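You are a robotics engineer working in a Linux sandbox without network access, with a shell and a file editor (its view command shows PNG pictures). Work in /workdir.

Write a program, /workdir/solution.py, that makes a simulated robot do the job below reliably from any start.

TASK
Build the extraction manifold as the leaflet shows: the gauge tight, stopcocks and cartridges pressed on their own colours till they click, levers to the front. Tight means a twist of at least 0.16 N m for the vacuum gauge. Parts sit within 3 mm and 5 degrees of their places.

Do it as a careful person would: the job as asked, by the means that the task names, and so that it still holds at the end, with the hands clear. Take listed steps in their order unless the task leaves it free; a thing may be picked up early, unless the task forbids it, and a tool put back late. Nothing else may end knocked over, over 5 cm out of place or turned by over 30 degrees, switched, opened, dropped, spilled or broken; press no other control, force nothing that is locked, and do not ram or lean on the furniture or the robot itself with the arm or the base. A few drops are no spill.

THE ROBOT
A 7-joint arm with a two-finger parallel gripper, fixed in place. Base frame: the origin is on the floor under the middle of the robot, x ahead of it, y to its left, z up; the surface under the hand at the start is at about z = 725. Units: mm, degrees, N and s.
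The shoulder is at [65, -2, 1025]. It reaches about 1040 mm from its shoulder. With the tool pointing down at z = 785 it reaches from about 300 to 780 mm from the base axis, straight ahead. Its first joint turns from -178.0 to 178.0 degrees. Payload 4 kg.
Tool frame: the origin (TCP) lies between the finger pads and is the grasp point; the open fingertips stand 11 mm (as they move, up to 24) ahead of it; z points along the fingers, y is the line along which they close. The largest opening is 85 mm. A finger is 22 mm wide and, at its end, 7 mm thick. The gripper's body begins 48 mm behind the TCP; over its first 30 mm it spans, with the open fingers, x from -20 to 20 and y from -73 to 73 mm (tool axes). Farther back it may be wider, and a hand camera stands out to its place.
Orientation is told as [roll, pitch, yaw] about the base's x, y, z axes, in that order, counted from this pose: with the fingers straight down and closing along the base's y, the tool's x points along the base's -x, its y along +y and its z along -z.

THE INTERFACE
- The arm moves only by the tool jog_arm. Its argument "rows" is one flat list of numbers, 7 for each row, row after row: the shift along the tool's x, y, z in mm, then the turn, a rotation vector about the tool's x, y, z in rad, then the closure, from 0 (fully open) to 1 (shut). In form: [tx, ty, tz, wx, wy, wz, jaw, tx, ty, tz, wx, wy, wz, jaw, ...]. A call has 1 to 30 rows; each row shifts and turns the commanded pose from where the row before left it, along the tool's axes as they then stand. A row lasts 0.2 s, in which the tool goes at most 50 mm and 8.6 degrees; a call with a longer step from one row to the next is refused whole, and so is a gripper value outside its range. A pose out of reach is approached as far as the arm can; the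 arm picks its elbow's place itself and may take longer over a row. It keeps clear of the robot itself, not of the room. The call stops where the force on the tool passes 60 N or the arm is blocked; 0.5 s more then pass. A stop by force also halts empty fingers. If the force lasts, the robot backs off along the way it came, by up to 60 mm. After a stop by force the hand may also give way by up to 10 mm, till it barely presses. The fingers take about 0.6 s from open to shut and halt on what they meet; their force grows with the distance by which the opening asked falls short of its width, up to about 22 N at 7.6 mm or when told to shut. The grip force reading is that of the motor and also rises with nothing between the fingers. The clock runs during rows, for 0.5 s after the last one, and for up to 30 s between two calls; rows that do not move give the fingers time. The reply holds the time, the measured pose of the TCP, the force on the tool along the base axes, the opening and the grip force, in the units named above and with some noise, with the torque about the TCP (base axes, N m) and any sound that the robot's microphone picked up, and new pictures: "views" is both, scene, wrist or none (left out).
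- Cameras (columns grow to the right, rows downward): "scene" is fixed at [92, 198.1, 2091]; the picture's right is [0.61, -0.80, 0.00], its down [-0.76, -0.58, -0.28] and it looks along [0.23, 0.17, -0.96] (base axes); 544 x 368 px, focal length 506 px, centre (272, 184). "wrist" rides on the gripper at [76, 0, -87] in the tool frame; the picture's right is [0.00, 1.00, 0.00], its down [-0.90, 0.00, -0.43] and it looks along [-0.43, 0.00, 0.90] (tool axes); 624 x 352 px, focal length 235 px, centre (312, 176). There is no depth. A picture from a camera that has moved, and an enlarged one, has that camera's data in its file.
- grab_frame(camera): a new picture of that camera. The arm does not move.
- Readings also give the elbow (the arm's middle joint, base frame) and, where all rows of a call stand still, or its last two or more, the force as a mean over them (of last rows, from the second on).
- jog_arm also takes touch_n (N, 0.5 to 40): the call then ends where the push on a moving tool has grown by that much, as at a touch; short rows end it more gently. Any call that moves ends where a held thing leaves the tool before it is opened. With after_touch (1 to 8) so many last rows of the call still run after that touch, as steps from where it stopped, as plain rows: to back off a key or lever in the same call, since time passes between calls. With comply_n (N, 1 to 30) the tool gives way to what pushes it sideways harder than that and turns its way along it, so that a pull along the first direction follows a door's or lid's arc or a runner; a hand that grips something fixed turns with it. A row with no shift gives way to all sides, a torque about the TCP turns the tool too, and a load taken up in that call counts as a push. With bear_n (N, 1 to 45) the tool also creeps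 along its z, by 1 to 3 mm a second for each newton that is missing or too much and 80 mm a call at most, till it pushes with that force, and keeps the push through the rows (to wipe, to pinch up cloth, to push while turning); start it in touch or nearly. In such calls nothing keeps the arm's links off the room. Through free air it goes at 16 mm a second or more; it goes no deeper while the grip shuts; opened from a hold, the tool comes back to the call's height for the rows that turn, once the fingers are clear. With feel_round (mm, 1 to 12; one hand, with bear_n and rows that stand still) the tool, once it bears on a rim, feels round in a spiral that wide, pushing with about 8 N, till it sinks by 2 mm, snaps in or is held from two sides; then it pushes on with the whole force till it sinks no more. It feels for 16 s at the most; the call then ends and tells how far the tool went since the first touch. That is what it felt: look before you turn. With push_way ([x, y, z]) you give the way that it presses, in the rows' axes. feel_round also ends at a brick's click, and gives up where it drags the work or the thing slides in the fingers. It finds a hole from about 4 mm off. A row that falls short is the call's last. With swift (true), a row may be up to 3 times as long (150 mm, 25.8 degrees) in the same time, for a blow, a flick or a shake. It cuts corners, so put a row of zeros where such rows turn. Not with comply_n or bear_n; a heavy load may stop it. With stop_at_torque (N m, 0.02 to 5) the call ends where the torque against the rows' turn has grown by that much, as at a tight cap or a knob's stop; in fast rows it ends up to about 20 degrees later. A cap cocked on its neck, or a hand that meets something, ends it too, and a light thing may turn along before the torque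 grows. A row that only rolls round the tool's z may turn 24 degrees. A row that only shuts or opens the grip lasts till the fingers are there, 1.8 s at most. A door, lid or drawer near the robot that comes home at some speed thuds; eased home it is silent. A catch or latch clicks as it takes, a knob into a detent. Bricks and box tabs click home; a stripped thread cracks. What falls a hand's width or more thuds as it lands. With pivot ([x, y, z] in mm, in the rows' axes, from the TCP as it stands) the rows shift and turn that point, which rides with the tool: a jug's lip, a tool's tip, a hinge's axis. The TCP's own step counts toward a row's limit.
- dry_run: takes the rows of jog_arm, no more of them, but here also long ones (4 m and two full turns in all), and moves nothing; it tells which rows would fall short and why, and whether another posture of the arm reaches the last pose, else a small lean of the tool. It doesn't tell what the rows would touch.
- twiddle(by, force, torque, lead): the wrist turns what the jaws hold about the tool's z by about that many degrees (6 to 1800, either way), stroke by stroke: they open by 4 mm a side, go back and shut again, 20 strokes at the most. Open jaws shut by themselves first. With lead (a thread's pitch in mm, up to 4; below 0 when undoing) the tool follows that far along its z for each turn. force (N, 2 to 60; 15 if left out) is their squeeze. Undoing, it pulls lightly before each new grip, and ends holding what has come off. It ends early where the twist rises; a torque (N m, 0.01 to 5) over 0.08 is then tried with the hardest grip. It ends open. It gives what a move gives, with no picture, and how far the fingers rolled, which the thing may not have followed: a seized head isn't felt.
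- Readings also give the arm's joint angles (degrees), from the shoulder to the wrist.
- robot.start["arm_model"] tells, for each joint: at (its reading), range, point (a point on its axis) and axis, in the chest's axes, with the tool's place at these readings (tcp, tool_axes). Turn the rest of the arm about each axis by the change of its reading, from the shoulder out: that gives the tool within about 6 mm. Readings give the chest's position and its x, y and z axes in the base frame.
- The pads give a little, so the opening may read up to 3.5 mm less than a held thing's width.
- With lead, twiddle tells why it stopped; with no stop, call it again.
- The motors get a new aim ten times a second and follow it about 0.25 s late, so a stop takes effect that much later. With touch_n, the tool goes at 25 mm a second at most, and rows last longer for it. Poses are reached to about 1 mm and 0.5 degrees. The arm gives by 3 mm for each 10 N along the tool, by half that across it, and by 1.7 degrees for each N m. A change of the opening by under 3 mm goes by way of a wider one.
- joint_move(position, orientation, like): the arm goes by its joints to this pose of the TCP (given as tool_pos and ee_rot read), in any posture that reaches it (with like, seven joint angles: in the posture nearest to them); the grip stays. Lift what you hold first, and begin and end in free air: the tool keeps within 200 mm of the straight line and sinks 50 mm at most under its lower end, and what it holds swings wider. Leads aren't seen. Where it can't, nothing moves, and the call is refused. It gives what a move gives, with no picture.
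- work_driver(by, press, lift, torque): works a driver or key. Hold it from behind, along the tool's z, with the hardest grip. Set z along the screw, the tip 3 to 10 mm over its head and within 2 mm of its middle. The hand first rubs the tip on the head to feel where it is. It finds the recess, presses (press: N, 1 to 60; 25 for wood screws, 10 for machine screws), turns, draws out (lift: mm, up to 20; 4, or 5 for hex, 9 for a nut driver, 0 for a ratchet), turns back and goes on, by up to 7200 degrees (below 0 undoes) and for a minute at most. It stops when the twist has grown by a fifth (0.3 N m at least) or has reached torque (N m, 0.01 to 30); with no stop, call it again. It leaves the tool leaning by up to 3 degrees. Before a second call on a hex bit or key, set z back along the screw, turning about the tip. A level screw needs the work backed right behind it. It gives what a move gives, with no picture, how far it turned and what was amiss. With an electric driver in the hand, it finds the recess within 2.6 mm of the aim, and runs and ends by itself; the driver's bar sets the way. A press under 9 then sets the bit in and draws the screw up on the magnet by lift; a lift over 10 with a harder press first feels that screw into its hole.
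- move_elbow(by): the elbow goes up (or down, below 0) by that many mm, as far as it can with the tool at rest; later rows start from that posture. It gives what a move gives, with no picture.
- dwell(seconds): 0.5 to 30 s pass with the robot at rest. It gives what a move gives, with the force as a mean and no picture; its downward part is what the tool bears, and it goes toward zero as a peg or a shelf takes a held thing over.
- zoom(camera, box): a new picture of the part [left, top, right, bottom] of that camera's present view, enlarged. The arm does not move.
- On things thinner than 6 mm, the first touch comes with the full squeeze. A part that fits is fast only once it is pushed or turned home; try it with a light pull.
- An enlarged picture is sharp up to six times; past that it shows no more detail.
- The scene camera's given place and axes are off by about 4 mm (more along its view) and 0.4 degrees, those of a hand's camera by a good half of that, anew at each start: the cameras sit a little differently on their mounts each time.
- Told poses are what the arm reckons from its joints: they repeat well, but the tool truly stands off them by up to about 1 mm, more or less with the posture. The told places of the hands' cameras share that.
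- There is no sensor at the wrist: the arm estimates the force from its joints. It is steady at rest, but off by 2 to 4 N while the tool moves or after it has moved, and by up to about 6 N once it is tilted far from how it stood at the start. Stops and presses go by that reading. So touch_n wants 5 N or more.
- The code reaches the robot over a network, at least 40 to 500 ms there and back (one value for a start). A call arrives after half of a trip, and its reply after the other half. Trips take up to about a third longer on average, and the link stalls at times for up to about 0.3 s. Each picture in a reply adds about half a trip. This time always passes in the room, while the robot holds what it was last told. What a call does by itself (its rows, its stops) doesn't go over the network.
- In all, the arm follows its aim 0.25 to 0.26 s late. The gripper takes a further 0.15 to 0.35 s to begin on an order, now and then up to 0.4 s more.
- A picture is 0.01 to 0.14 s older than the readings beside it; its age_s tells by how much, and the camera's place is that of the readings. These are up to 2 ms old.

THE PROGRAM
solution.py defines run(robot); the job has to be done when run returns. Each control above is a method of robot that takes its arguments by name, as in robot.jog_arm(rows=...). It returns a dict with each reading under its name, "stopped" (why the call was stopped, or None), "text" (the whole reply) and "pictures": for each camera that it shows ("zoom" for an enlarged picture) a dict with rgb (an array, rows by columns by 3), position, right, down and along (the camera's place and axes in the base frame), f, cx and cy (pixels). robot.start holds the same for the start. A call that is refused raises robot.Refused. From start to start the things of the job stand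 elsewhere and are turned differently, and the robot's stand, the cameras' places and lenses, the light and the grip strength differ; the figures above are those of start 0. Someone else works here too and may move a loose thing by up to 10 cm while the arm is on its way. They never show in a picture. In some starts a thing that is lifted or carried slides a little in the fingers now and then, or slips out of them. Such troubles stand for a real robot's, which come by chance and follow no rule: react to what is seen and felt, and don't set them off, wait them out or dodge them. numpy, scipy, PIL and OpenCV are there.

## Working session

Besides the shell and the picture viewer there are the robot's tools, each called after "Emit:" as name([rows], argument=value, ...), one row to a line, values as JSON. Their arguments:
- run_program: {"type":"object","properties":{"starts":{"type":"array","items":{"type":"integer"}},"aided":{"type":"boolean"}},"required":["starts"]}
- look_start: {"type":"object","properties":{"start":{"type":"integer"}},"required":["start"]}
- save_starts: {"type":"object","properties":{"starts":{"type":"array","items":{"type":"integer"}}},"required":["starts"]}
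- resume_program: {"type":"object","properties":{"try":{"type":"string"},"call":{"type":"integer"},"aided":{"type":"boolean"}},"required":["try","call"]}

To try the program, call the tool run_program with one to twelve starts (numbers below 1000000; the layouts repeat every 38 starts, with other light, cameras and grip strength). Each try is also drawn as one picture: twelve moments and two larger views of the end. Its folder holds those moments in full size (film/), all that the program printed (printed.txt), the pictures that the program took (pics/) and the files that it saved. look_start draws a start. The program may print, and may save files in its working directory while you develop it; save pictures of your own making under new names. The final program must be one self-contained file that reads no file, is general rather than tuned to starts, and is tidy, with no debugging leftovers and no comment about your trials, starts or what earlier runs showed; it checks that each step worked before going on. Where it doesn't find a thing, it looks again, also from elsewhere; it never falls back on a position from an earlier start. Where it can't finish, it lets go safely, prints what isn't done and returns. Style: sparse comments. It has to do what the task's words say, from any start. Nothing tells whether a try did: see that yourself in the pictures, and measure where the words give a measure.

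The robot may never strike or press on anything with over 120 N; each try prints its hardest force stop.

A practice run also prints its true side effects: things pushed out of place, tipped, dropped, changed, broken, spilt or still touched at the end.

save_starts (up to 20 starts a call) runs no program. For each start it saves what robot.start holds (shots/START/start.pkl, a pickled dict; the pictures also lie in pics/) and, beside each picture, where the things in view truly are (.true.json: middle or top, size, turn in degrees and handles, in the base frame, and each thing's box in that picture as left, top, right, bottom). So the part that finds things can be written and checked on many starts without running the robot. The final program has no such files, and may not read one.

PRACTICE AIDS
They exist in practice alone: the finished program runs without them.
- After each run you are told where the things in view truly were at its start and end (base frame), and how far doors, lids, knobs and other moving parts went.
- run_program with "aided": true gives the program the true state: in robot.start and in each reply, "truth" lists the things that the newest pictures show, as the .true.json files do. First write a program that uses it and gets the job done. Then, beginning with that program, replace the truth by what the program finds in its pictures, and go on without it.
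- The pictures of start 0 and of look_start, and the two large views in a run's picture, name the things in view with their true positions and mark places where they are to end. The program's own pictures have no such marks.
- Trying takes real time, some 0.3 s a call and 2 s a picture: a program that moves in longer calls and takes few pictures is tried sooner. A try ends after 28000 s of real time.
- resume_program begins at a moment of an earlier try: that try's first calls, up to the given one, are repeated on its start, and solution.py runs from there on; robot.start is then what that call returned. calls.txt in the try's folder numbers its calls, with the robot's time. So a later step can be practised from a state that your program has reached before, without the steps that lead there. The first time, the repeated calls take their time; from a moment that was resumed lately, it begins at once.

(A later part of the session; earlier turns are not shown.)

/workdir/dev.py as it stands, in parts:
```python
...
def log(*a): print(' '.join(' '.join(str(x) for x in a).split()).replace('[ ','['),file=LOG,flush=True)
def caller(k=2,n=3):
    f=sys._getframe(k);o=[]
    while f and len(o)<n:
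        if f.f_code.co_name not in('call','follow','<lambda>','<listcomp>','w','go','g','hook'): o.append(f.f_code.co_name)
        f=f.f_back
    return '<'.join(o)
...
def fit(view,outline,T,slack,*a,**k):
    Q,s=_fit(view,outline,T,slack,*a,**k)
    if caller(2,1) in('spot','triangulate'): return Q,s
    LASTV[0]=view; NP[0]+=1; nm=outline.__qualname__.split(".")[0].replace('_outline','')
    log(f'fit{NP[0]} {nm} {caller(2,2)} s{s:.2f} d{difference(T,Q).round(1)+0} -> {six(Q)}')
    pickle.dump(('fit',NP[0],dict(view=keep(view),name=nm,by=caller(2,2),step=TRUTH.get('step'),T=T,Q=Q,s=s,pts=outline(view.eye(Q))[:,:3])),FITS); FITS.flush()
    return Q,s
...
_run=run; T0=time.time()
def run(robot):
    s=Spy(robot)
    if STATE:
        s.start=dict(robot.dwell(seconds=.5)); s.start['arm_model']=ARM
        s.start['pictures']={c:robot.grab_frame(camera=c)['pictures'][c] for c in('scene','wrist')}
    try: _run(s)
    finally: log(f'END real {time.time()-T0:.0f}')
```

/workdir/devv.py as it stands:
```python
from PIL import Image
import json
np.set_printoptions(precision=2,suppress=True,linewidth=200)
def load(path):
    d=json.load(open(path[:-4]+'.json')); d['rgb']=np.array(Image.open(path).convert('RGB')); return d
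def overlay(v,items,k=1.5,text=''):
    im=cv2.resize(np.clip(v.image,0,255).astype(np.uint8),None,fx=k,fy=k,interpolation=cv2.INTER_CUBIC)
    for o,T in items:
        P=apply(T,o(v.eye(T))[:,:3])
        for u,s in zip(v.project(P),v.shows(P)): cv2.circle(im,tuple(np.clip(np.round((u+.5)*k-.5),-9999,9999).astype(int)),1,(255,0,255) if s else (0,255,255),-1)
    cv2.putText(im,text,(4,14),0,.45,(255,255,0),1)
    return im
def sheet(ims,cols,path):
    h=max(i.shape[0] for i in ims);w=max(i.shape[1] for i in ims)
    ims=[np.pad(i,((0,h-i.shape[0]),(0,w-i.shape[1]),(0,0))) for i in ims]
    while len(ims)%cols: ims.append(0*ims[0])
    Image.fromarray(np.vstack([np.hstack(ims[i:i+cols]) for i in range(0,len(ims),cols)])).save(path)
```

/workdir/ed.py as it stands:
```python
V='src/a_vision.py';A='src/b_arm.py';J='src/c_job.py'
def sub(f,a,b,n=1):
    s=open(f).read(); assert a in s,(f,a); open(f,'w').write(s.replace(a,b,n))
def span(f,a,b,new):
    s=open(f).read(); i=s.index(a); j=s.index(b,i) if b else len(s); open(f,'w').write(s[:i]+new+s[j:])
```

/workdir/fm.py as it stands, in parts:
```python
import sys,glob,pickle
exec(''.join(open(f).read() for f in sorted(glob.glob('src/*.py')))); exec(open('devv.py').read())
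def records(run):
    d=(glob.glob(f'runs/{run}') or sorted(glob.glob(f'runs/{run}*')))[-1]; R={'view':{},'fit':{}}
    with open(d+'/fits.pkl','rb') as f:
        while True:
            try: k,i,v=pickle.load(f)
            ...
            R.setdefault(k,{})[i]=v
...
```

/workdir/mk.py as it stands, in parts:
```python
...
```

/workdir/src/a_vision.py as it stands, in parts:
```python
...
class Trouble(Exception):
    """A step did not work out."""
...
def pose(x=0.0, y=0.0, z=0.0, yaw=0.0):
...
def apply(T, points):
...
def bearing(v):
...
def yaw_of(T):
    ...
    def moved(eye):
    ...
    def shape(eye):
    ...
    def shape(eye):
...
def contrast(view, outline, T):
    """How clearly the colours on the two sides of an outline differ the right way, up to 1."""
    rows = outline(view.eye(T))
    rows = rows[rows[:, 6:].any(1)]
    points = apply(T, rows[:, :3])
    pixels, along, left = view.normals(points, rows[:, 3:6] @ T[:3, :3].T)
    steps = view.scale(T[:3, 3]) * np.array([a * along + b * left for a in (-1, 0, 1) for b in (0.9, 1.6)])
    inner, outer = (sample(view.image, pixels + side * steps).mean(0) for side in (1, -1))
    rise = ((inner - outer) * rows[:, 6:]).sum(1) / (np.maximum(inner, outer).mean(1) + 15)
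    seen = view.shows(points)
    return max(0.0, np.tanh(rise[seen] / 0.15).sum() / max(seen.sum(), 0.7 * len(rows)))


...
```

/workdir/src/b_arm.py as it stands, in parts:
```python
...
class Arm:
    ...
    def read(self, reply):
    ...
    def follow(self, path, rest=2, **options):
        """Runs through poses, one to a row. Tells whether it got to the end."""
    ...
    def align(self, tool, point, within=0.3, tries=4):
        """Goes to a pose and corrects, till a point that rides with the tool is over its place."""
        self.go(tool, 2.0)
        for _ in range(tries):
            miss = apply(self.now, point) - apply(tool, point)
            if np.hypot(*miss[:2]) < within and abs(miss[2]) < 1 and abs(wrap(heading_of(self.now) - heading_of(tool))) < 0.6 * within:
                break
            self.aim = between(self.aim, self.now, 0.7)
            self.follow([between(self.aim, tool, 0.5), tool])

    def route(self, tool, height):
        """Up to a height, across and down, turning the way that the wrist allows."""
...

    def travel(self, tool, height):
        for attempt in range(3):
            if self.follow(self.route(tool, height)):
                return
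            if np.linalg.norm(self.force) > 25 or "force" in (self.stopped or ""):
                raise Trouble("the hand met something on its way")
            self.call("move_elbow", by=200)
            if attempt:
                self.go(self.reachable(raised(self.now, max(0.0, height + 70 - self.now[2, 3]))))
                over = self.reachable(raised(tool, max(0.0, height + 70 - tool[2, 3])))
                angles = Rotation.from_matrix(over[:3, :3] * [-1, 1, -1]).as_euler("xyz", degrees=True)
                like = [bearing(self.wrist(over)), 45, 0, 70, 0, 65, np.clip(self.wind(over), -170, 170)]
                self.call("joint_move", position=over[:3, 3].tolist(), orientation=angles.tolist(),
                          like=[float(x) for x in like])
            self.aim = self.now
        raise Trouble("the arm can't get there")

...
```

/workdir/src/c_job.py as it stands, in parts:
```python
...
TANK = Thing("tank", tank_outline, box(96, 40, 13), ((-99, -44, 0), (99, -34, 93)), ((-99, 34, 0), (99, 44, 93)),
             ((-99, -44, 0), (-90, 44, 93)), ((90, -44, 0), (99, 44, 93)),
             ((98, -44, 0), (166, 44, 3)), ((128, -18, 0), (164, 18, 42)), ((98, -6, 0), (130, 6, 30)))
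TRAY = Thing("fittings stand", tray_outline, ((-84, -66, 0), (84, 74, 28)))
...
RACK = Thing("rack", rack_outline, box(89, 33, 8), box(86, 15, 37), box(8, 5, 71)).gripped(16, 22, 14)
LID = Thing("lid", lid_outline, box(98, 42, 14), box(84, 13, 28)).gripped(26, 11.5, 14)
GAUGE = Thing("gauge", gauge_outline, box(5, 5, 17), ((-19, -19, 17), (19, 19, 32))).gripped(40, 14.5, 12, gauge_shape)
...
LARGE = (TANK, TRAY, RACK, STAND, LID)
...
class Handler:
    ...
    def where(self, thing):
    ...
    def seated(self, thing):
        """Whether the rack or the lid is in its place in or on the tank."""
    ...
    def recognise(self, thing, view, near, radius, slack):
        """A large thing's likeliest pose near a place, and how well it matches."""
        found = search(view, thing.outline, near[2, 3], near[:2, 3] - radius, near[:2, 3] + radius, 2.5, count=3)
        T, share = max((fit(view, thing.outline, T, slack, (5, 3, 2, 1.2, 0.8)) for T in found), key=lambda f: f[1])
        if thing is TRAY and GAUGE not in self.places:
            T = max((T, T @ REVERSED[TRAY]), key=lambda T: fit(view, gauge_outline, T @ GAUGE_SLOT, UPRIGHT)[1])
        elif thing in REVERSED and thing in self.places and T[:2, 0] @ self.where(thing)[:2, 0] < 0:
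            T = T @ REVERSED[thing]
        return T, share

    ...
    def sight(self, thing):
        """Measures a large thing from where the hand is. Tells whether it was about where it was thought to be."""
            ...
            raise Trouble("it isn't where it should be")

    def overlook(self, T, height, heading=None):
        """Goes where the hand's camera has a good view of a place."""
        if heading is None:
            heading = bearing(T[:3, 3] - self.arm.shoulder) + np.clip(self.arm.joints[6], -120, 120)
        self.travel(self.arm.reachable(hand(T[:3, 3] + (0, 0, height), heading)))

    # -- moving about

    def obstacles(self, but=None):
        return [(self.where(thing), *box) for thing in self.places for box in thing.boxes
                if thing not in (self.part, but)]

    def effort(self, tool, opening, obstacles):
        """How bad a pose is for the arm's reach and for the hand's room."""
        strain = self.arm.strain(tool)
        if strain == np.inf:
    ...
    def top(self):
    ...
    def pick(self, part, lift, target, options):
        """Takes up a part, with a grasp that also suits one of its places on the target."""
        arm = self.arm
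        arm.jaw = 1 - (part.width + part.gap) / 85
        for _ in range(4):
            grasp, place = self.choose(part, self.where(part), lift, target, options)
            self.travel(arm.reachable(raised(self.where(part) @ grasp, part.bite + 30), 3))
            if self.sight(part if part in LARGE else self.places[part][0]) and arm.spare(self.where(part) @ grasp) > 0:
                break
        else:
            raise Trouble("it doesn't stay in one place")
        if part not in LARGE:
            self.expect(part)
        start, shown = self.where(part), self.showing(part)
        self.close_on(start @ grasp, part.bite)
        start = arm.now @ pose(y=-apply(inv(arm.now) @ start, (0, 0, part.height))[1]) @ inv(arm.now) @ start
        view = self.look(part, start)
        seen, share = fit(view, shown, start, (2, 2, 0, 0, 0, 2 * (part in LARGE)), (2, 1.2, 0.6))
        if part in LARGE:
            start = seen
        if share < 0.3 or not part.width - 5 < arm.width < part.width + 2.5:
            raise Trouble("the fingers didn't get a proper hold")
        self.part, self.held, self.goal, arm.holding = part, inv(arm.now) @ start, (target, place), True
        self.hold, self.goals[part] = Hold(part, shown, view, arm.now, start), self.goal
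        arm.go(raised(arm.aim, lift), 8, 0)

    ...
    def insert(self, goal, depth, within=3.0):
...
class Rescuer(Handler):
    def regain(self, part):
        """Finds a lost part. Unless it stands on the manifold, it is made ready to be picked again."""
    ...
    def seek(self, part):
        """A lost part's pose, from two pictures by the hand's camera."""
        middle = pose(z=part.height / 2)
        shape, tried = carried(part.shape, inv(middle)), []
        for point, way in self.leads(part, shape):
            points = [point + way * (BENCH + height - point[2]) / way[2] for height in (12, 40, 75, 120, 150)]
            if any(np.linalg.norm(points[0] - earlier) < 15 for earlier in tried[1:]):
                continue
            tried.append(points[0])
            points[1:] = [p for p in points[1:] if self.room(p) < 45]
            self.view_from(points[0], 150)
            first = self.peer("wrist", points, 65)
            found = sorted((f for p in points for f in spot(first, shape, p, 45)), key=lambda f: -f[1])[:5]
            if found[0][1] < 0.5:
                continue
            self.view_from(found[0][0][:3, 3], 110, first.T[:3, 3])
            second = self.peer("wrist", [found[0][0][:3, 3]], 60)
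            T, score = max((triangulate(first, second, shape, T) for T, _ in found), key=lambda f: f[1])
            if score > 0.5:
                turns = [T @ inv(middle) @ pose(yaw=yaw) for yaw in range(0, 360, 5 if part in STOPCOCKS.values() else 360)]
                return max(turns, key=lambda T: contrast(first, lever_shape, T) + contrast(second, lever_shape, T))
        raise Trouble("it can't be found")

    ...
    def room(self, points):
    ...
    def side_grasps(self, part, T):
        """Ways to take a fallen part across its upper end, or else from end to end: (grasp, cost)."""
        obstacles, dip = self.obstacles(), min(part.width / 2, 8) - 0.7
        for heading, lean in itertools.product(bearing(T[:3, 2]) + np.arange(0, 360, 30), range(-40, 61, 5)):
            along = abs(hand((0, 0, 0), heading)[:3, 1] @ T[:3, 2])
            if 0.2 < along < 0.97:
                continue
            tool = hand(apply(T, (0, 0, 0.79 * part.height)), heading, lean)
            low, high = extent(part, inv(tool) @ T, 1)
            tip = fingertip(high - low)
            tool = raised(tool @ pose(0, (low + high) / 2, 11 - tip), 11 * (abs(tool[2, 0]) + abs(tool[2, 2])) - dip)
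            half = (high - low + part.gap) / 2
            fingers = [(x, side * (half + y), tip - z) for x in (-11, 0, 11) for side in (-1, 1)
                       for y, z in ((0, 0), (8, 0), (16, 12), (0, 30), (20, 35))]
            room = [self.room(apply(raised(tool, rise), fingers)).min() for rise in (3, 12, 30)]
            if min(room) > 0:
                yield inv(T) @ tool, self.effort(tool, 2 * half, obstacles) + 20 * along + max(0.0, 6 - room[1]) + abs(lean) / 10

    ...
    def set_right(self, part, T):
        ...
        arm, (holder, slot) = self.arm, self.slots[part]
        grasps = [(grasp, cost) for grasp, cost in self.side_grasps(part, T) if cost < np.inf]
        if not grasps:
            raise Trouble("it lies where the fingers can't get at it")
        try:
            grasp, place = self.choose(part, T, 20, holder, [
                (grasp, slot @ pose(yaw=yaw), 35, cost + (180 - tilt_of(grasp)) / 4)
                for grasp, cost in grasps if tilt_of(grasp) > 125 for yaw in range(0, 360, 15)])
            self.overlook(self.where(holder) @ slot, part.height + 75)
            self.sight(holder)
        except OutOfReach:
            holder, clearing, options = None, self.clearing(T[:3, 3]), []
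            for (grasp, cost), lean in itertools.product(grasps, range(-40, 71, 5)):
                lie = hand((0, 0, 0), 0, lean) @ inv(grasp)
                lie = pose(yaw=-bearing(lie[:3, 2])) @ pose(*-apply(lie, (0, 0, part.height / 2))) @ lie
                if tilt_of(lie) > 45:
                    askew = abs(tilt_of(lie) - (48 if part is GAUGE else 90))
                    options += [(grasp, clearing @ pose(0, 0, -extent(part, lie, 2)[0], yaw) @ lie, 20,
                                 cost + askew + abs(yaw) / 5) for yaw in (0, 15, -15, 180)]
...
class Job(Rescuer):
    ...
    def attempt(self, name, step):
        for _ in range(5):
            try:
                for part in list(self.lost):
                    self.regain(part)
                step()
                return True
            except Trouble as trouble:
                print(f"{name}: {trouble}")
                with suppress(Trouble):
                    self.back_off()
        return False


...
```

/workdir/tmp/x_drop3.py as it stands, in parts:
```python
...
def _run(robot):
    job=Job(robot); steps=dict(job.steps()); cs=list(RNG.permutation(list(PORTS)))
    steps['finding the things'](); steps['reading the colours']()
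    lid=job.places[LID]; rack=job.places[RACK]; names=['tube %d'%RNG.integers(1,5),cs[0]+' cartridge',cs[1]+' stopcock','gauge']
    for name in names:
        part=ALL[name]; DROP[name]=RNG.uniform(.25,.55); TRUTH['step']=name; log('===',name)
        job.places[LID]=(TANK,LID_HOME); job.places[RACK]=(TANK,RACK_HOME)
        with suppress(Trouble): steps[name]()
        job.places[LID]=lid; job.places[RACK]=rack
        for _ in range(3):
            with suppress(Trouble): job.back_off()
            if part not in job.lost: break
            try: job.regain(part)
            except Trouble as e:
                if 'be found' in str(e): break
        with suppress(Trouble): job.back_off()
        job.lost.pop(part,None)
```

```bash
cd /workdir && cat > tmp/e.py <<'EOF'
from ed import *
sub(V,'''    rows = rows[rows[:, 6:].any(1)]
    points = apply(T, rows[:, :3])
''','''    rows = rows[rows[:, 6:].any(1)]
    if not len(rows):
        return 0.0
    points = apply(T, rows[:, :3])
''')
sub(A,'''        for _ in range(tries):
            miss = apply(self.now, point) - apply(tool, point)
''','''        for _ in range(tries):
            if np.linalg.norm(self.force) > 20:
                raise Trouble("the hand met something")
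            miss = apply(self.now, point) - apply(tool, point)
''')
sub(A,'''    def travel(self, tool, height):
        for attempt in range(3):
            if self.follow(self.route(tool, height)):
                return
''','''    def travel(self, tool, height):
        """Goes to a pose by way of a safe height. Far below that it feels its way, since things may have been moved."""
        for attempt in range(3):
            path, descent = self.route(tool, height), []
            while tool[2, 3] < height - 25 and path[-1][2, 3] < height - 1:
                descent.insert(0, path.pop())
            if self.follow(path) and (not descent or self.follow(descent, touch_n=15)):
                return
''')
sub(J,"if thing is TRAY and GAUGE not in self.places:","if thing is TRAY and not self.slots:")
sub(J,'''    # -- moving about
''','''    def revisit(self, thing, place, height, heading=None):
        """Goes over a place on a large thing, and measures the thing. `heading` tells the camera's side from its pose."""
        for _ in range(3):
            self.overlook(self.where(thing) @ place, height, heading and heading(self.where(thing)))
            if self.sight(thing):
                return

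    def take_stock(self):
        """Measures all the large things anew."""
        for thing in LARGE:
            hidden = thing is RACK and self.seated(RACK) or thing is TANK and self.seated(LID)
            if thing in self.places and not hidden:
                with suppress(Trouble):
                    self.revisit(thing, pose(), max(thing.height + 120, self.top() + 50 - self.where(thing)[2, 3]))

    # -- moving about
''')
sub(J,'''        for _ in range(3):
            self.overlook(self.where(part), 150, bearing(self.where(part)[:3, 3] - arm.shoulder))
            if self.sight(part):
                break
''','''        self.revisit(part, pose(), 150, lambda T: bearing(T[:3, 3] - arm.shoulder))
''')
sub(J,'''        for _ in range(3):
            self.overlook(self.where(holder) @ place, part.height + 75)
            if part in LARGE or self.sight(holder):
                break
''','''        if part in LARGE:
            self.overlook(T, part.height + 75)
        else:
            self.revisit(holder, place, part.height + 75)
''')
sub(J,'''        for _ in range(3):
            self.overlook(self.where(TRAY) @ pose(0, -10), 160, yaw_of(self.where(TRAY)) + 90)
            if self.sight(TRAY):
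                break
''','''        self.revisit(TRAY, pose(0, -10), 160, lambda T: yaw_of(T) + 90)
''')
sub(J,'''            self.overlook(self.where(holder) @ slot, part.height + 75)
            self.sight(holder)
''','''            self.revisit(holder, slot, part.height + 75)
''')
sub(J,'''        for _ in range(5):
            try:
                for part in list(self.lost):''','''        for again in range(5):
            try:
                if again:
                    self.take_stock()
                for part in list(self.lost):''')
sub(J,"for height in (12, 40, 75, 120, 150)]","for height in (10, 36, 75, 120, 150)]")
sub(J,"points[1:] = [p for p in points[1:] if self.room(p) < 45]","points[2:] = [p for p in points[2:] if self.room(p) < 45]")
sub(J,'''        for heading, lean in itertools.product(bearing(T[:3, 2]) + np.arange(0, 360, 30), range(-40, 61, 5)):''',
'''        for heading, lean, aside in itertools.product(bearing(T[:3, 2]) + np.arange(0, 360, 30), range(-40, 61, 5), (0, -6, 6)):''')
sub(J,"tool @ pose(0, (low + high) / 2, 11 - tip), 11 * (abs(tool[2, 0]) + abs(tool[2, 2])) - dip)","tool @ pose(aside, (low + high) / 2, 11 - tip), 11 * np.abs(tool[2, ::2]).sum() - aside * tool[2, 0] - dip)")
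sub(J,"+ max(0.0, 6 - room[1]) + abs(lean) / 10","+ max(0.0, 6 - room[1]) + abs(lean) / 10 + abs(aside)")
EOF
PYTHONPATH=. python3 tmp/e.py && sed -i 's/            try: job.regain(part)/            try: job.take_stock(); job.regain(part)/' tmp/x_drop3.py && python3 - <<'EOF'
s=open('/workdir/dev.py').read()
s=s.replace("    try: _run(s)\n","    try: _run(s)\n    except Exception as e: log('CRASH',traceback.format_exc()[-900:]); print('CRASH',e)\n")
open('/workdir/dev.py','w').write(s)
EOF
python3 mk.py --extra tmp/x_drop3.py
```

```text
(no output)
```

Emit:
run_program(starts=[41,42,43,48,50,52], aided=true)

```text
start 41: the program ran to its end; ended at 1126 s after 503 calls; force stops 0; side effects: none; picture: runs/024_start41/film.png
truly, at the start (base frame, mm): vacuum tank middle [480.0, 381.0, 771.0], turned -145.0 degrees; grey tube rack middle [92.0, 536.0, 760.0], turned -47.0 degrees; collection tube middle [83.0, 651.0, 763.0], turned -37.0 degrees; collection tube middle [117.0, 626.0, 763.0], turned -37.0 degrees; collection tube middle [151.0, 601.0, 763.0], turned -37.0 degrees; collection tube middle [185.0, 576.0, 763.0], turned -37.0 degrees; manifold lid middle [283.0, 435.0, 739.0], turned -146.0 degrees; red stopcock middle [580.0, 199.0, 762.0], turned -38.0 degrees; red cartridge middle [596.0, 265.0, 763.0], turned -53.0 degrees; yellow stopcock middle [527.0, 269.0, 762.0], turned -73.0 degrees; yellow cartridge middle [646.0, 198.0, 763.0], turned -53.0 degrees; green stopcock middle [606.0, 165.0, 762.0], turned -23.0 degrees; green cartridge middle [570.0, 299.0, 763.0], turned -53.0 degrees; blue stopcock middle [553.0, 234.0, 762.0], turned -63.0 degrees; blue cartridge middle [621.0, 232.0, 763.0], turned -53.0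 degrees; vacuum gauge middle [651.0, 281.0, 760.0], turned -53.0 degrees
truly, at the end (base frame, mm): vacuum tank middle [480.0, 381.0, 771.0], turned -145.0 degrees; grey tube rack middle [92.0, 536.0, 760.0], turned -47.0 degrees; collection tube middle [84.0, 651.0, 763.0], turned -37.0 degrees; collection tube middle [117.0, 626.0, 763.0], turned -37.0 degrees; collection tube middle [151.0, 601.0, 763.0], turned -37.0 degrees; collection tube middle [217.0, 548.0, 758.0], turned -40.0 degrees; manifold lid middle [283.0, 435.0, 739.0], turned -146.0 degrees; red stopcock middle [585.0, 209.0, 762.0], turned 111.0 degrees; red cartridge middle [594.0, 268.0, 763.0], turned -54.0 degrees; yellow stopcock middle [527.0, 274.0, 762.0], turned -75.0 degrees; yellow cartridge middle [644.0, 200.0, 763.0], turned -55.0 degrees; green stopcock middle [603.0, 168.0, 762.0], turned -25.0 degrees; green cartridge middle [570.0, 303.0, 763.0], turned -85.0 degrees; blue stopcock middle [552.0, 239.0, 762.0], turned -65.0 degrees; blue cartridge middle [619.0, 233.0, 763.0], turned -54.0 degrees; vacuum gauge middle [652.0, 283.0, 760.0], turned -53.0 degrees

start 42: the program ran to its end; ended at 657 s after 315 calls; force stops 0; side effects: none; picture: runs/024_start42/film.png
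truly, at the start (base frame, mm): vacuum tank middle [362.0, 492.0, 771.0], turned -170.0 degrees; grey tube rack middle [-4.0, 659.0, 760.0], turned -51.0 degrees; collection tube middle [87.0, 736.0, 763.0], turned -54.0 degrees; collection tube middle [112.0, 702.0, 763.0], turned -54.0 degrees; collection tube middle [136.0, 667.0, 763.0], turned -54.0 degrees; collection tube middle [160.0, 633.0, 763.0], turned -54.0 degrees; manifold lid middle [269.0, 796.0, 739.0], turned -73.0 degrees; red stopcock middle [556.0, 264.0, 762.0], turned -26.0 degrees; red cartridge middle [559.0, 332.0, 763.0], turned -41.0 degrees; yellow stopcock middle [491.0, 322.0, 762.0], turned -61.0 degrees; yellow cartridge middle [621.0, 277.0, 763.0], turned -41.0 degrees; green stopcock middle [589.0, 236.0, 762.0], turned -11.0 degrees; green cartridge middle [527.0, 360.0, 763.0], turned -41.0 degrees; blue stopcock middle [523.0, 293.0, 762.0], turned -51.0 degrees; blue cartridge middle [590.0, 304.0, 763.0], turned -41.0 degrees; vacuum gauge middle [610.0, 359.0, 760.0], turned -41.0 degrees
truly, at the end (base frame, mm): vacuum tank middle [362.0, 492.0, 771.0], turned -170.0 degrees; grey tube rack middle [-4.0, 659.0, 761.0], turned -51.0 degrees; collection tube middle [86.0, 736.0, 763.0], turned -54.0 degrees; collection tube middle [110.0, 702.0, 763.0], turned -91.0 degrees; collection tube middle [135.0, 668.0, 763.0], turned -54.0 degrees; collection tube middle [160.0, 634.0, 763.0], turned -54.0 degrees; manifold lid middle [269.0, 796.0, 739.0], turned -73.0 degrees; red stopcock middle [556.0, 264.0, 762.0], turned -28.0 degrees; red cartridge middle [559.0, 332.0, 763.0], turned -42.0 degrees; yellow stopcock middle [491.0, 322.0, 762.0], turned -62.0 degrees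; yellow cartridge middle [622.0, 277.0, 763.0], turned -70.0 degrees; green stopcock middle [589.0, 236.0, 762.0], turned -12.0 degrees; green cartridge middle [527.0, 360.0, 763.0], turned -42.0 degrees; blue stopcock middle [531.0, 299.0, 762.0], turned 115.0 degrees; blue cartridge middle [590.0, 304.0, 763.0], turned -42.0 degrees; vacuum gauge middle [610.0, 358.0, 760.0], turned 44.0 degrees

start 43: the program ran to its end; ended at 555 s after 299 calls; force stops 0; side effects: none; picture: runs/024_start43/film.png
truly, at the start (base frame, mm): vacuum tank middle [368.0, 447.0, 771.0], turned -21.0 degrees; grey tube rack middle [17.0, 647.0, 760.0], turned -65.0 degrees; collection tube middle [104.0, 706.0, 763.0], turned -47.0 degrees; collection tube middle [132.0, 676.0, 763.0], turned -47.0 degrees; collection tube middle [161.0, 645.0, 763.0], turned -47.0 degrees; collection tube middle [190.0, 614.0, 763.0], turned -47.0 degrees; manifold lid middle [257.0, 704.0, 739.0], turned -31.0 degrees; red stopcock middle [663.0, 246.0, 762.0], turned -9.0 degrees; red cartridge middle [645.0, 312.0, 763.0], turned -24.0 degrees; yellow stopcock middle [583.0, 281.0, 762.0], turned -44.0 degrees; yellow cartridge middle [721.0, 278.0, 763.0], turned -24.0 degrees; green stopcock middle [703.0, 229.0, 762.0], turned 6.0 degrees; green cartridge middle [606.0, 328.0, 763.0], turned -24.0 degrees; blue stopcock middle [623.0, 264.0, 762.0], turned -34.0 degrees; blue cartridge middle [683.0, 295.0, 763.0], turned -24.0 degrees; vacuum gauge middle [686.0, 352.0, 760.0], turned -24.0 degrees
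truly, at the end (base frame, mm): vacuum tank middle [368.0, 447.0, 771.0], turned -21.0 degrees; grey tube rack middle [16.0, 647.0, 761.0], turned -65.0 degrees; collection tube middle [105.0, 705.0, 763.0], turned -47.0 degrees; collection tube middle [134.0, 675.0, 763.0], turned -47.0 degrees; collection tube middle [163.0, 644.0, 763.0], turned 107.0 degrees; collection tube middle [191.0, 614.0, 763.0], turned -42.0 degrees; manifold lid middle [257.0, 704.0, 739.0], turned -31.0 degrees; red stopcock middle [660.0, 253.0, 762.0], turned -115.0 degrees; red cartridge middle [645.0, 311.0, 763.0], turned -24.0 degrees; yellow stopcock middle [584.0, 281.0, 762.0], turned -44.0 degrees; yellow cartridge middle [722.0, 277.0, 763.0], turned -24.0 degrees; green stopcock middle [703.0, 229.0, 762.0], turned 6.0 degrees; green cartridge middle [607.0, 328.0, 763.0], turned -124.0 degrees; blue stopcock middle [623.0, 263.0, 762.0], turned -34.0 degrees; blue cartridge middle [683.0, 294.0, 763.0], turned -24.0 degrees; vacuum gauge middle [686.0, 351.0, 760.0], turned -26.0 degrees

start 48: the program ran to its end; ended at 774 s after 366 calls; force stops 0; side effects: spe cock green on the floor; picture: runs/024_start48/film.png
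truly, at the start (base frame, mm): vacuum tank middle [340.0, 320.0, 771.0], turned 96.0 degrees; grey tube rack middle [43.0, 484.0, 760.0], turned 155.0 degrees; collection tube middle [154.0, 573.0, 763.0], turned -60.0 degrees; collection tube middle [175.0, 537.0, 763.0], turned -60.0 degrees; collection tube middle [195.0, 500.0, 763.0], turned -60.0 degrees; collection tube middle [216.0, 464.0, 763.0], turned -60.0 degrees; manifold lid middle [271.0, 692.0, 739.0], turned -30.0 degrees; red stopcock middle [606.0, 193.0, 762.0], turned -23.0 degrees; red cartridge middle [605.0, 261.0, 763.0], turned -38.0 degrees; yellow stopcock middle [538.0, 247.0, 762.0], turned -58.0 degrees; yellow cartridge middle [671.0, 209.0, 763.0], turned -38.0 degrees; green stopcock middle [640.0, 167.0, 762.0], turned -8.0 degrees; green cartridge middle [572.0, 287.0, 763.0], turned -38.0 degrees; blue stopcock middle [572.0, 220.0, 762.0], turned -48.0 degrees; blue cartridge middle [638.0, 235.0, 763.0], turned -38.0 degrees; vacuum gauge middle [655.0, 290.0, 760.0], turned -38.0 degrees
truly, at the end (base frame, mm): vacuum tank middle [340.0, 320.0, 771.0], turned 96.0 degrees; grey tube rack middle [43.0, 484.0, 760.0], turned 155.0 degrees; collection tube middle [154.0, 573.0, 763.0], turned -61.0 degrees; collection tube middle [175.0, 536.0, 763.0], turned -61.0 degrees; collection tube middle [264.0, 456.0, 733.0], turned -61.0 degrees; collection tube middle [216.0, 463.0, 763.0], turned -61.0 degrees; manifold lid middle [271.0, 692.0, 739.0], turned -30.0 degrees; red stopcock middle [604.0, 195.0, 762.0], turned -26.0 degrees; red cartridge middle [605.0, 263.0, 763.0], turned 148.0 degrees; yellow stopcock middle [539.0, 251.0, 762.0], turned -59.0 degrees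; yellow cartridge middle [669.0, 208.0, 763.0], turned -40.0 degrees; green stopcock middle [276.0, -191.0, 5.0], turned 21.0 degrees; green cartridge middle [573.0, 290.0, 763.0], turned -40.0 degrees; blue stopcock middle [571.0, 223.0, 762.0], turned -50.0 degrees; blue cartridge middle [637.0, 235.0, 763.0], turned -41.0 degrees; vacuum gauge middle [656.0, 291.0, 760.0], turned -33.0 degrees

start 50: the program ran to its end; ended at 861 s after 434 calls; force stops 0; side effects: spe cock red on the floor; picture: runs/024_start50/film.png
truly, at the start (base frame, mm): vacuum tank middle [252.0, 441.0, 771.0], turned 35.0 degrees; grey tube rack middle [21.0, 486.0, 760.0], turned -44.0 degrees; collection tube middle [20.0, 647.0, 763.0], turned -41.0 degrees; collection tube middle [51.0, 619.0, 763.0], turned -41.0 degrees; collection tube middle [83.0, 592.0, 763.0], turned -41.0 degrees; collection tube middle [114.0, 564.0, 763.0], turned -41.0 degrees; manifold lid middle [138.0, 763.0, 739.0], turned 71.0 degrees; red stopcock middle [476.0, 51.0, 762.0], turned -32.0 degrees; red cartridge middle [485.0, 119.0, 763.0], turned -47.0 degrees; yellow stopcock middle [417.0, 115.0, 762.0], turned -67.0 degrees; yellow cartridge middle [542.0, 58.0, 763.0], turned -47.0 degrees; green stopcock middle [506.0, 20.0, 762.0], turned -17.0 degrees; green cartridge middle [456.0, 150.0, 763.0], turned -47.0 degrees; blue stopcock middle [446.0, 84.0, 762.0], turned -57.0 degrees; blue cartridge middle [514.0, 88.0, 763.0], turned -47.0 degrees; vacuum gauge middle [539.0, 141.0, 760.0], turned -47.0 degrees
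truly, at the end (base frame, mm): vacuum tank middle [252.0, 441.0, 771.0], turned 35.0 degrees; grey tube rack middle [21.0, 486.0, 760.0], turned -44.0 degrees; collection tube middle [20.0, 647.0, 763.0], turned -41.0 degrees; collection tube middle [101.0, 572.0, 784.0], turned -49.0 degrees; collection tube middle [83.0, 592.0, 763.0], turned -41.0 degrees; collection tube middle [114.0, 564.0, 763.0], turned -41.0 degrees; manifold lid middle [138.0, 763.0, 739.0], turned 71.0 degrees; red cartridge middle [485.0, 119.0, 763.0], turned -47.0 degrees; yellow stopcock middle [417.0, 115.0, 762.0], turned -67.0 degrees; yellow cartridge middle [542.0, 58.0, 763.0], turned -47.0 degrees; green stopcock middle [506.0, 20.0, 762.0], turned -17.0 degrees; green cartridge middle [456.0, 149.0, 788.0], turned 22.0 degrees; blue stopcock middle [446.0, 84.0, 762.0], turned -57.0 degrees; blue cartridge middle [513.0, 88.0, 763.0], turned -47.0 degrees; vacuum gauge middle [539.0, 141.0, 760.0], turned -53.0 degrees; white fittings stand middle [502.0, 106.0, 739.0], turned -47.0 degrees

start 52: the program ran to its end; ended at 671 s after 348 calls; force stops 0; side effects: none; picture: runs/024_start52/film.png
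truly, at the start (base frame, mm): vacuum tank middle [316.0, 339.0, 771.0], turned 48.0 degrees; grey tube rack middle [107.0, 446.0, 760.0], turned 139.0 degrees; collection tube middle [51.0, 621.0, 763.0], turned -45.0 degrees; collection tube middle [80.0, 591.0, 763.0], turned -45.0 degrees; collection tube middle [110.0, 561.0, 763.0], turned -45.0 degrees; collection tube middle [140.0, 532.0, 763.0], turned -45.0 degrees; manifold lid middle [245.0, 626.0, 739.0], turned -176.0 degrees; red stopcock middle [453.0, 203.0, 762.0], turned -35.0 degrees; red cartridge middle [466.0, 270.0, 763.0], turned -50.0 degrees; yellow stopcock middle [398.0, 270.0, 762.0], turned -70.0 degrees; yellow cartridge middle [520.0, 206.0, 763.0], turned -50.0 degrees; green stopcock middle [481.0, 170.0, 762.0], turned -20.0 degrees; green cartridge middle [439.0, 302.0, 763.0], turned -50.0 degrees; blue stopcock middle [425.0, 237.0, 762.0], turned -60.0 degrees; blue cartridge middle [493.0, 238.0, 763.0], turned -50.0 degrees; vacuum gauge middle [521.0, 289.0, 760.0], turned -50.0 degrees
truly, at the end (base frame, mm): vacuum tank middle [317.0, 338.0, 771.0], turned 47.0 degrees; grey tube rack middle [107.0, 446.0, 760.0], turned 139.0 degrees; collection tube middle [51.0, 621.0, 763.0], turned -45.0 degrees; collection tube middle [80.0, 591.0, 763.0], turned -45.0 degrees; collection tube middle [110.0, 561.0, 763.0], turned -33.0 degrees; collection tube middle [140.0, 532.0, 763.0], turned -45.0 degrees; manifold lid middle [245.0, 626.0, 739.0], turned -176.0 degrees; red stopcock middle [455.0, 204.0, 762.0], turned -35.0 degrees; red cartridge middle [272.0, 291.0, 746.0], turned 96.0 degrees; yellow cartridge middle [521.0, 207.0, 763.0], turned -50.0 degrees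; green stopcock middle [483.0, 172.0, 762.0], turned -20.0 degrees; green cartridge middle [440.0, 303.0, 763.0], turned -50.0 degrees; blue stopcock middle [426.0, 238.0, 762.0], turned -60.0 degrees; blue cartridge middle [494.0, 239.0, 763.0], turned -50.0 degrees; vacuum gauge middle [522.0, 290.0, 760.0], turned -52.0 degrees; white fittings stand middle [483.0, 257.0, 739.0], turned -50.0 degrees
```

```bash
cd /workdir && cat > rs.sh <<'EOF'
#!/bin/bash
# rescue summary
for d in $(ls -d runs/$1*); do echo "## $d"; grep -E "^(===|!!!|== regain|FOUND|PLAN|CRASH)|hardest" $d/log.txt | grep -v "out of reach',) choose<set_right" | sed -E 's/ TRUTH.*//; s/^!!! [a-z]+ ?[a-z0-9]* \(/! /; s/ real [0-9]+//; s/<regain.*//; s/^FOUND [a-z]+ ?[a-z0-9]* /F /; s/ to \[.*//; s/== regain at call/r@/; s/^#([0-9]+).*hardest/#\1 hardest/' | cut -c1-${2:-110} | uniq | awk '/^===/{printf "\n"} {printf "%s; ", $0}'; echo; done
EOF
chmod +x rs.sh; ./rs.sh 024
```

```text
## runs/024_start41

=== tube 4; ! 'it slipped out of the fingers',) travel<travel<bring<fit_tube; r@ 43; ! "it can't be found",) seek; 
=== green cartridge; ! 'it slipped out of the fingers',) travel<travel<bring<fit_cartridge; r@ 215; F [478. 403. 772.] tilt 10 err [-0. 1. -0.7] true tilt 10; PLAN fittings stand leans 0 10 along 0.0; == regained fittings stand; 
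=== red stopcock; ! 'it slipped out of the fingers',) travel<travel<bring<fit_stopcock; r@ 267; F [545. 296. 757.] tilt 94 err [6.2 9.9 -5. ] true tilt 90; PLAN None leans 20 15 along 0.0; F [433. 502. 730.] tilt 90 err [0.1 0.8 -0. ] true tilt 90; PLAN None leans 10 10 along -0.0; F [444. 504. 730.] tilt 89 err [-0.3 0.6 -0.3] true tilt 90; PLAN fittings stand leans 45 44 along 0.0; ! "the fingers didn't get a proper hold",) set_right; r@ 337; F [507. 561. 730.] tilt 92 err [0.3 0.4 -0.3] true tilt 90; PLAN None leans 10 10 along 0.0; F [443. 503. 729.] tilt 90 err [-0.6 0.2 -0.8] true tilt 90; PLAN fittings stand leans 45 45 along 0.0; == regained fittings stand; 
=== gauge; ! 'it slipped out of the fingers',) travel<travel<bring<set_gauge; r@ 423; F [627. 290. 768.] tilt 179 err [-0.1 0.9 -0.7] true tilt 180; PLAN None leans 20 30 along 0.0; F [474. 202. 741.] tilt 179 err [0.4 0.2 -0.3] true tilt 180; PLAN None leans 60 30 along -0.0; F [459. 221. 745.] tilt 91 err [0.2 0. -0. ] true tilt 90; PLAN fittings stand leans 60 31 along -0.0; == regained fittings stand; 
## runs/024_start42

=== tube 3; ! 'it slipped out of the fingers',) travel<travel<bring<fit_tube; r@ 42; F [284. 666. 733.] tilt 89 err [-0.2 -0.3 -0.3] true tilt 90; PLAN tube stand leans 35 54 along 0.0; == regained tube stand; 
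=== yellow cartridge; ! 'it slipped out of the fingers',) travel<travel<bring<fit_cartridge; r@ 100; F [465. 358. 734.] tilt 88 err [-0.5 -0.3 0.6] true tilt 88; PLAN None leans 0 0 along 0.0; F [360. 361. 734.] tilt 90 err [0.4 -0.2 0.7] true tilt 89; PLAN fittings stand leans 35 55 along 0.0; == regained fittings stand; 
=== blue stopcock; ! 'it slipped out of the fingers',) travel<travel<bring<fit_stopcock; r@ 178; F [231. 360. 731.] tilt 92 err [-0. 0.5 0.8] true tilt 90; PLAN None leans 0 0 along 0.0; F [141. 525. 730.] tilt 90 err [-0.4 0. -0. ] true tilt 90; PLAN fittings stand leans 50 40 along -0.0; == regained fittings stand; 
=== gauge; ! 'it slipped out of the fingers',) travel<travel<bring<set_gauge; r@ 258; F [349. 375. 746.] tilt 91 err [0.5 0.2 0.6] true tilt 90; PLAN None leans 0 35 along -0.0; F [359. 362. 738.] tilt 49 err [-0.2 -0.1 0.3] true tilt 49; PLAN fittings stand leans 25 24 along 0.0; == regained fittings stand; 
## runs/024_start43

=== tube 3; ! 'it slipped out of the fingers',) travel<travel<bring<fit_tube; r@ 44; F [218. 540. 734.] tilt 90 err [0.4 0. 0.5] true tilt 90; PLAN None leans 20 20 along -0.0; F [181. 521. 734.] tilt 89 err [0.5 0.6 0.5] true tilt 90; PLAN tube stand leans 50 39 along -0.0; == regained tube stand; 
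=== green cartridge; ! 'it slipped out of the fingers',) travel<travel<bring<fit_cartridge; r@ 119; F [443. 405. 798.] tilt 31 err [-0.3 0.2 0.7] true tilt 32; PLAN fittings stand leans 35 4 along 0.0; == regained fittings stand; 
=== red stopcock; ! 'it slipped out of the fingers',) travel<travel<bring<fit_stopcock; r@ 179; F [400. 289. 731.] tilt 91 err [0.3 -0.1 0.5] true tilt 90; PLAN None leans 0 0 along 0.0; F [179. 515. 731.] tilt 89 err [-0.3 -0.1 0.8] true tilt 90; PLAN fittings stand leans 55 34 along 0.0; == regained fittings stand; 
=== gauge; ! 'it slipped out of the fingers',) travel<travel<bring<set_gauge; r@ 258; F [611. 371. 769.] tilt 0 err [0.2 0.5 0.1] true tilt 0; PLAN fittings stand leans 5 5 along 0.0; == regained fittings stand; 
## runs/024_start48

=== tube 2; ! 'it slipped out of the fingers',) travel<travel<bring<fit_tube; r@ 45; F [264. 456. 732.] tilt 90 err [0. -0.3 -1.3] true tilt 90; PLAN None leans 10 10 along 0.0; ! 'the fingers met something',) close_on<set_right; r@ 77; F [264. 456. 732.] tilt 90 err [0.1 -0.3 -1. ] true tilt 90; PLAN None leans 5 5 along -0.0; ! 'the fingers met something',) close_on<set_right; r@ 108; F [264. 456. 733.] tilt 90 err [0.4 -0.4 -0.5] true tilt 90; PLAN None leans 10 10 along -0.0; ! 'the fingers met something',) close_on<set_right; 
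=== red cartridge; ! 'it slipped out of the fingers',) travel<travel<bring<fit_cartridge; r@ 152; F [473. 242. 733.] tilt 89 err [0.2 0.5 0.2] true tilt 89; PLAN None leans 0 0 along -0.0; F [501. 401. 732.] tilt 89 err [-0.6 0.6 -0.6] true tilt 89; PLAN fittings stand leans 55 34 along -0.0; == regained fittings stand; 
=== green stopcock; ! 'it slipped out of the fingers',) travel<travel<bring<fit_stopcock; r@ 229; ! "it can't be found",) seek; 
=== gauge; ! 'it slipped out of the fingers',) travel<travel<bring<set_gauge; r@ 324; F [469. 373. 741.] tilt 0 err [-0.8 0.4 0.1] true tilt 0; PLAN fittings stand leans 0 0 along 0.0; == regained fittings stand; 
## runs/024_start50

=== tube 3; ! 'it slipped out of the fingers',) travel<travel<bring<fit_tube; r@ 41; ! "it can't be found",) seek; 
=== green cartridge; ! 'it slipped out of the fingers',) travel<travel<bring<fit_cartridge; r@ 232; F [349. 279. 734.] tilt 91 err [-16.8 15.9 0.9] true tilt 89; PLAN fittings stand leans 40 51 along -0.0; == regained fittings stand; 
=== red stopcock; ! 'it slipped out of the fingers',) travel<travel<bring<fit_stopcock; r@ 283; ! "it can't be found",) seek; 
=== gauge; ! 'it slipped out of the fingers',) travel<travel<bring<set_gauge; r@ 396; F [425. 351. 741.] tilt 0 err [0.2 -0.9 -0.2] true tilt 0; PLAN fittings stand leans 0 0 along -0.0; == regained fittings stand; 
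## runs/024_start52

=== tube 2; ! 'it slipped out of the fingers',) travel<travel<bring<fit_tube; r@ 44; F [227. 470. 732.] tilt 89 err [1.2 0.6 -0.6] true tilt 90; PLAN tube stand leans 35 54 along 0.0; == regained tube stand; 
=== red cartridge; ! 'it slipped out of the fingers',) travel<travel<bring<fit_cartridge; r@ 97; F [272. 292. 746.] tilt 90 err [0.7 -0.5 0.1] true tilt 89; ! "it lies where the fingers can't get at it",) set_right; r@ 112; F [271. 292. 746.] tilt 91 err [0.5 -0.3 0.5] true tilt 89; ! "it lies where the fingers can't get at it",) set_right; r@ 128; F [272. 291. 745.] tilt 89 err [0.7 -0.7 -0.7] true tilt 89; ! "it lies where the fingers can't get at it",) set_right; 
=== yellow stopcock; ! 'it slipped out of the fingers',) travel<travel<bring<fit_stopcock; r@ 157; ! "it can't be found",) seek; 
=== gauge; ! 'it slipped out of the fingers',) travel<travel<bring<set_gauge; r@ 261; F [422. 399. 729.] tilt 11 err [-1.9 0.8 -16.7] true tilt 180; PLAN fittings stand leans 10 1 along 0.0; F [523. 289. 768.] tilt 178 err [0.3 -0.3 -0.7] true tilt 180; PLAN None leans 40 50 along -0.0; F [282. 502. 744.] tilt 92 err [1.1 -0.2 -0.6] true tilt 90; PLAN fittings stand leans 40 52 along 0.0; == regained fittings stand; 
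```

```bash
cd /workdir && cat > near.sh <<'EOF'
#!/bin/bash
# near.sh run "SEEK name" x y
awk "/SEEK $2/,/be found|FOUND/" runs/$1/log.txt | grep -E "^fit[0-9]+ (spot|tri)" | tr -d '[]' | awk -v X=$3 -v Y=$4 '{d=sqrt(($5-X)^2+($6-Y)^2); if (d<50) printf "%s %s %s (%d %d %d t%d); ", $1,$2,$3,$5,$6,$7,$9}'; echo
EOF
chmod +x near.sh; ./near.sh 024_start41 tube 217 548; ./near.sh 024_start50 tube 101 572; ./near.sh 024_start50 "green cart" 360 270; grep -E "^#(7[2-6]) " runs/024_start48/log.txt | cut -c1-170; grep "yellow stopcock ('it slipped" runs/024_start52/log.txt; awk '/FOUND green cart/,/regained/' runs/024_start50/log.txt | grep -E "^fit|grip" | cut -c1-150
```

```text
fit55 spot30 s0.56 (185 581 732 t13); fit114 spot30 s0.52 (189 582 731 t6); fit185 spot110 s0.66 (185 571 749 t164); fit186 spot45 s0.46 (205 556 725 t18); fit187 spot45 s0.58 (185 576 750 t164); fit188 tri s0.27 (187 575 759 t159); fit189 tri s0.31 (187 577 758 t158); fit190 tri s0.32 (208 554 737 t20); fit191 tri s0.23 (211 564 753 t145); fit192 tri s0.30 (211 552 760 t11); 

fit238 spot45 s0.76 (349 278 733 t89); fit239 spot45 s0.77 (349 278 736 t85); fit240 tri s0.74 (349 278 733 t91); fit241 tri s0.74 (349 278 733 t91); fit242 tri s0.75 (349 278 733 t91); fit243 tri s0.74 (349 278 733 t91); fit244 tri s0.74 (349 278 733 t91); 
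#72 140.3 20 travel<travel [43.2,484.4,915.9] [0.3,0.0,16.8] F[0.6,1.0,0.9] M-0.13 w25.7 j-30,90,89
#74 142.8 8 travel<travel [185.3,518.3,871.4] [-0.1,0.1,-14.4] F[-0.3,0.8,-0.4] M-0.1 w25.7 j-21,82,77
#76 145.8 9 travel<travel [270.7,691.9,872.7] [2.8,0.6,-29.8] F[-1.0,0.8,1.5] M-0.02 w25.7 j-14,19,75
!!! yellow stopcock ('it slipped out of the fingers',) travel<travel<bring<fit_stopcock TRUTH [([225.0, 72.0, 388.0], -35.0, 135, [368.0, 408.0])]
fit245 tray sight<revisit s0.89 d[0.3 0.5 0. 0. 0. 0. ] -> [499.2 103.4 725. -46.7 0. ]
#244 482.4 2 grip<close_on [369.1,257.8,753.1] [-0.2,40.1,-47.1] F[-0.7,-1.4,-0.2] M-0.02 w15.1 j-78,102,70
fit246 cartridge_shape set_right<regain s0.61 d[-0.4 -1.8 -0.9 -2.3 -1. 0. ] -> [457.4 148.9 772.5 88.6 2.7]
#253 503.8 2 grip<release [457.0,171.2,794.3] [-3.9,-52.0,-87.4] F[-0.8,-3.4,0.1] M0.28 w24.8 j-32,75,15
fit247 tray sight<revisit s0.89 d[-0.2 -0.2 0. 0. 0. 0. ] -> [498.9 103.4 725. -46.7 0. ]
fit248 above stands<stands_at s0.44 d[-0.5 -0.2 0. 0. 0. 0. ] -> [455.2 149.5 728. -46.7 0. ]
```

```bash
cd /workdir && grep -E "^#(24[2-9]|25[0-3]) " runs/024_start50/log.txt | cut -c1-190; grep -B5 -m1 "fingers met" runs/024_start48/log.txt | cut -c1-190; python3 fm.py 024_start50 3 0.75 242 246 248; cp tmp/m.png tmp/m1.png; python3 fm.py 024_start41 3 0.75 55 186 192; cp tmp/m.png tmp/m2.png; grep -m3 -E "spot45|tri" runs/024_start48/log.txt;  grep -m2 -E "spot45|tri" runs/024_start50/log.txt; python3 -c "
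import cv2,numpy as np
a,b=[cv2.imread(f'tmp/m{i}.png') for i in (1,2)]; w=max(a.shape[1],b.shape[1]); p=lambda a:np.pad(a,((0,0),(0,w-a.shape[1]),(0,0))); cv2.imwrite('tmp/m.png',np.vstack([p(a),p(b)]))"
```

```text
#242 478.0 4 align<close_on [368.8,257.7,780.1] [-0.2,40.0,-47.1] F[0.0,-1.3,0.2] M-0.07 w28.1 j-81,103,69
#243 481.0 12 close_on<set_right touch=9 [368.6,258.0,752.9] [-0.2,40.0,-47.1] F[-0.6,-1.0,-0.6] M-0.11 w28.1 j-78,102,70
#244 482.4 2 grip<close_on [369.1,257.8,753.1] [-0.2,40.1,-47.1] F[-0.7,-1.4,-0.2] M-0.02 w15.1 j-78,102,70
#245 483.9 5 set_right<regain [369.0,257.3,772.6] [-0.2,40.0,-47.1] F[0.1,-1.7,-1.4] M-0.18 w15.1 j-80,103,70
#246 490.1 28 travel<travel [456.0,169.2,907.0] [0.3,-51.3,-90.4] F[-0.6,-2.4,1.7] M0.21 w15.1 j-34,77,18
#247 493.9 4 travel<travel touch=15 [455.4,169.2,836.9] [0.3,-51.3,-90.4] F[-1.4,-3.1,0.0] M0.47 w14.9 j-32,78,14
#249 494.9 1 lower<insert [456.7,170.9,825.4] [-3.4,-52.1,-87.8] F[-1.0,-3.0,0.8] M0.36 w14.9 j-32,76,16
#250 496.5 5 align<lower [456.8,170.5,820.9] [-3.7,-52.5,-87.5] F[-0.2,-2.6,0.7] M0.45 w14.9 j-31,76,16
#251 497.9 4 align<lower [457.0,170.8,820.1] [-3.7,-52.5,-87.5] F[-0.4,-2.9,0.8] M0.33 w14.9 j-31,76,16
#252 502.6 20 lower<insert touch=7 [456.9,171.2,794.3] [-3.9,-52.1,-87.3] F[-0.6,-2.9,1.1] M0.4 w14.9 j-32,75,15 >> TOUCH
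#253 503.8 2 grip<release [457.0,171.2,794.3] [-3.9,-52.0,-87.4] F[-0.8,-3.4,0.1] M0.28 w24.8 j-32,75,15
#62 117.8 2 travel<travel [274.3,461.0,867.1] [-0.3,-9.9,28.9] F[0.4,0.1,0.6] M-0.15 w25.7 j-27,97,115
#63 121.8 4 travel<travel touch=15 [273.6,461.0,795.6] [-0.2,-9.9,28.9] F[0.4,-0.5,2.1] M-0.14 w25.7 j-21,101,110
#64 122.7 1 close_on<set_right [273.7,461.4,781.5] [-0.3,-9.9,29.0] F[-0.9,1.4,2.0] M-0.19 w25.7 j-20,101,108
#65 124.1 4 align<close_on [273.6,461.1,778.6] [-0.3,-9.9,28.9] F[-0.2,1.2,1.9] M-0.11 w25.7 j-20,101,108
#66 127.0 12 close_on<set_right touch=9 [272.6,461.0,754.0] [0.2,-9.9,28.8] F[0.2,0.7,3.6] M-0.19 w25.7 j-18,102,106 >> TOUCH
!!! tube 2 ('the fingers met something',) close_on<set_right<regain<_run TRUTH [([154.0, 573.0, 763.0], -61.0, 0, [730.0, 796.0]), ([175.0, 536.0, 763.0], -61.0, 0, [730.0, 796.0]), ([264.0,
fit67 spot45 s0.44 -> [292.7 415.6 728.8 -80.9 154.1]
fit68 spot45 s0.50 -> [289.4 412.8 743.2 37.1 98.2]
fit69 spot45 s0.44 -> [292.2 411.8 795.1 -73.1 156.2]
fit52 spot45 s0.28 -> [146.6 549.8 737.2 -135.8 12.3]
fit53 spot45 s0.29 -> [136.8 459.5 776.8 179.9 99.6]
```

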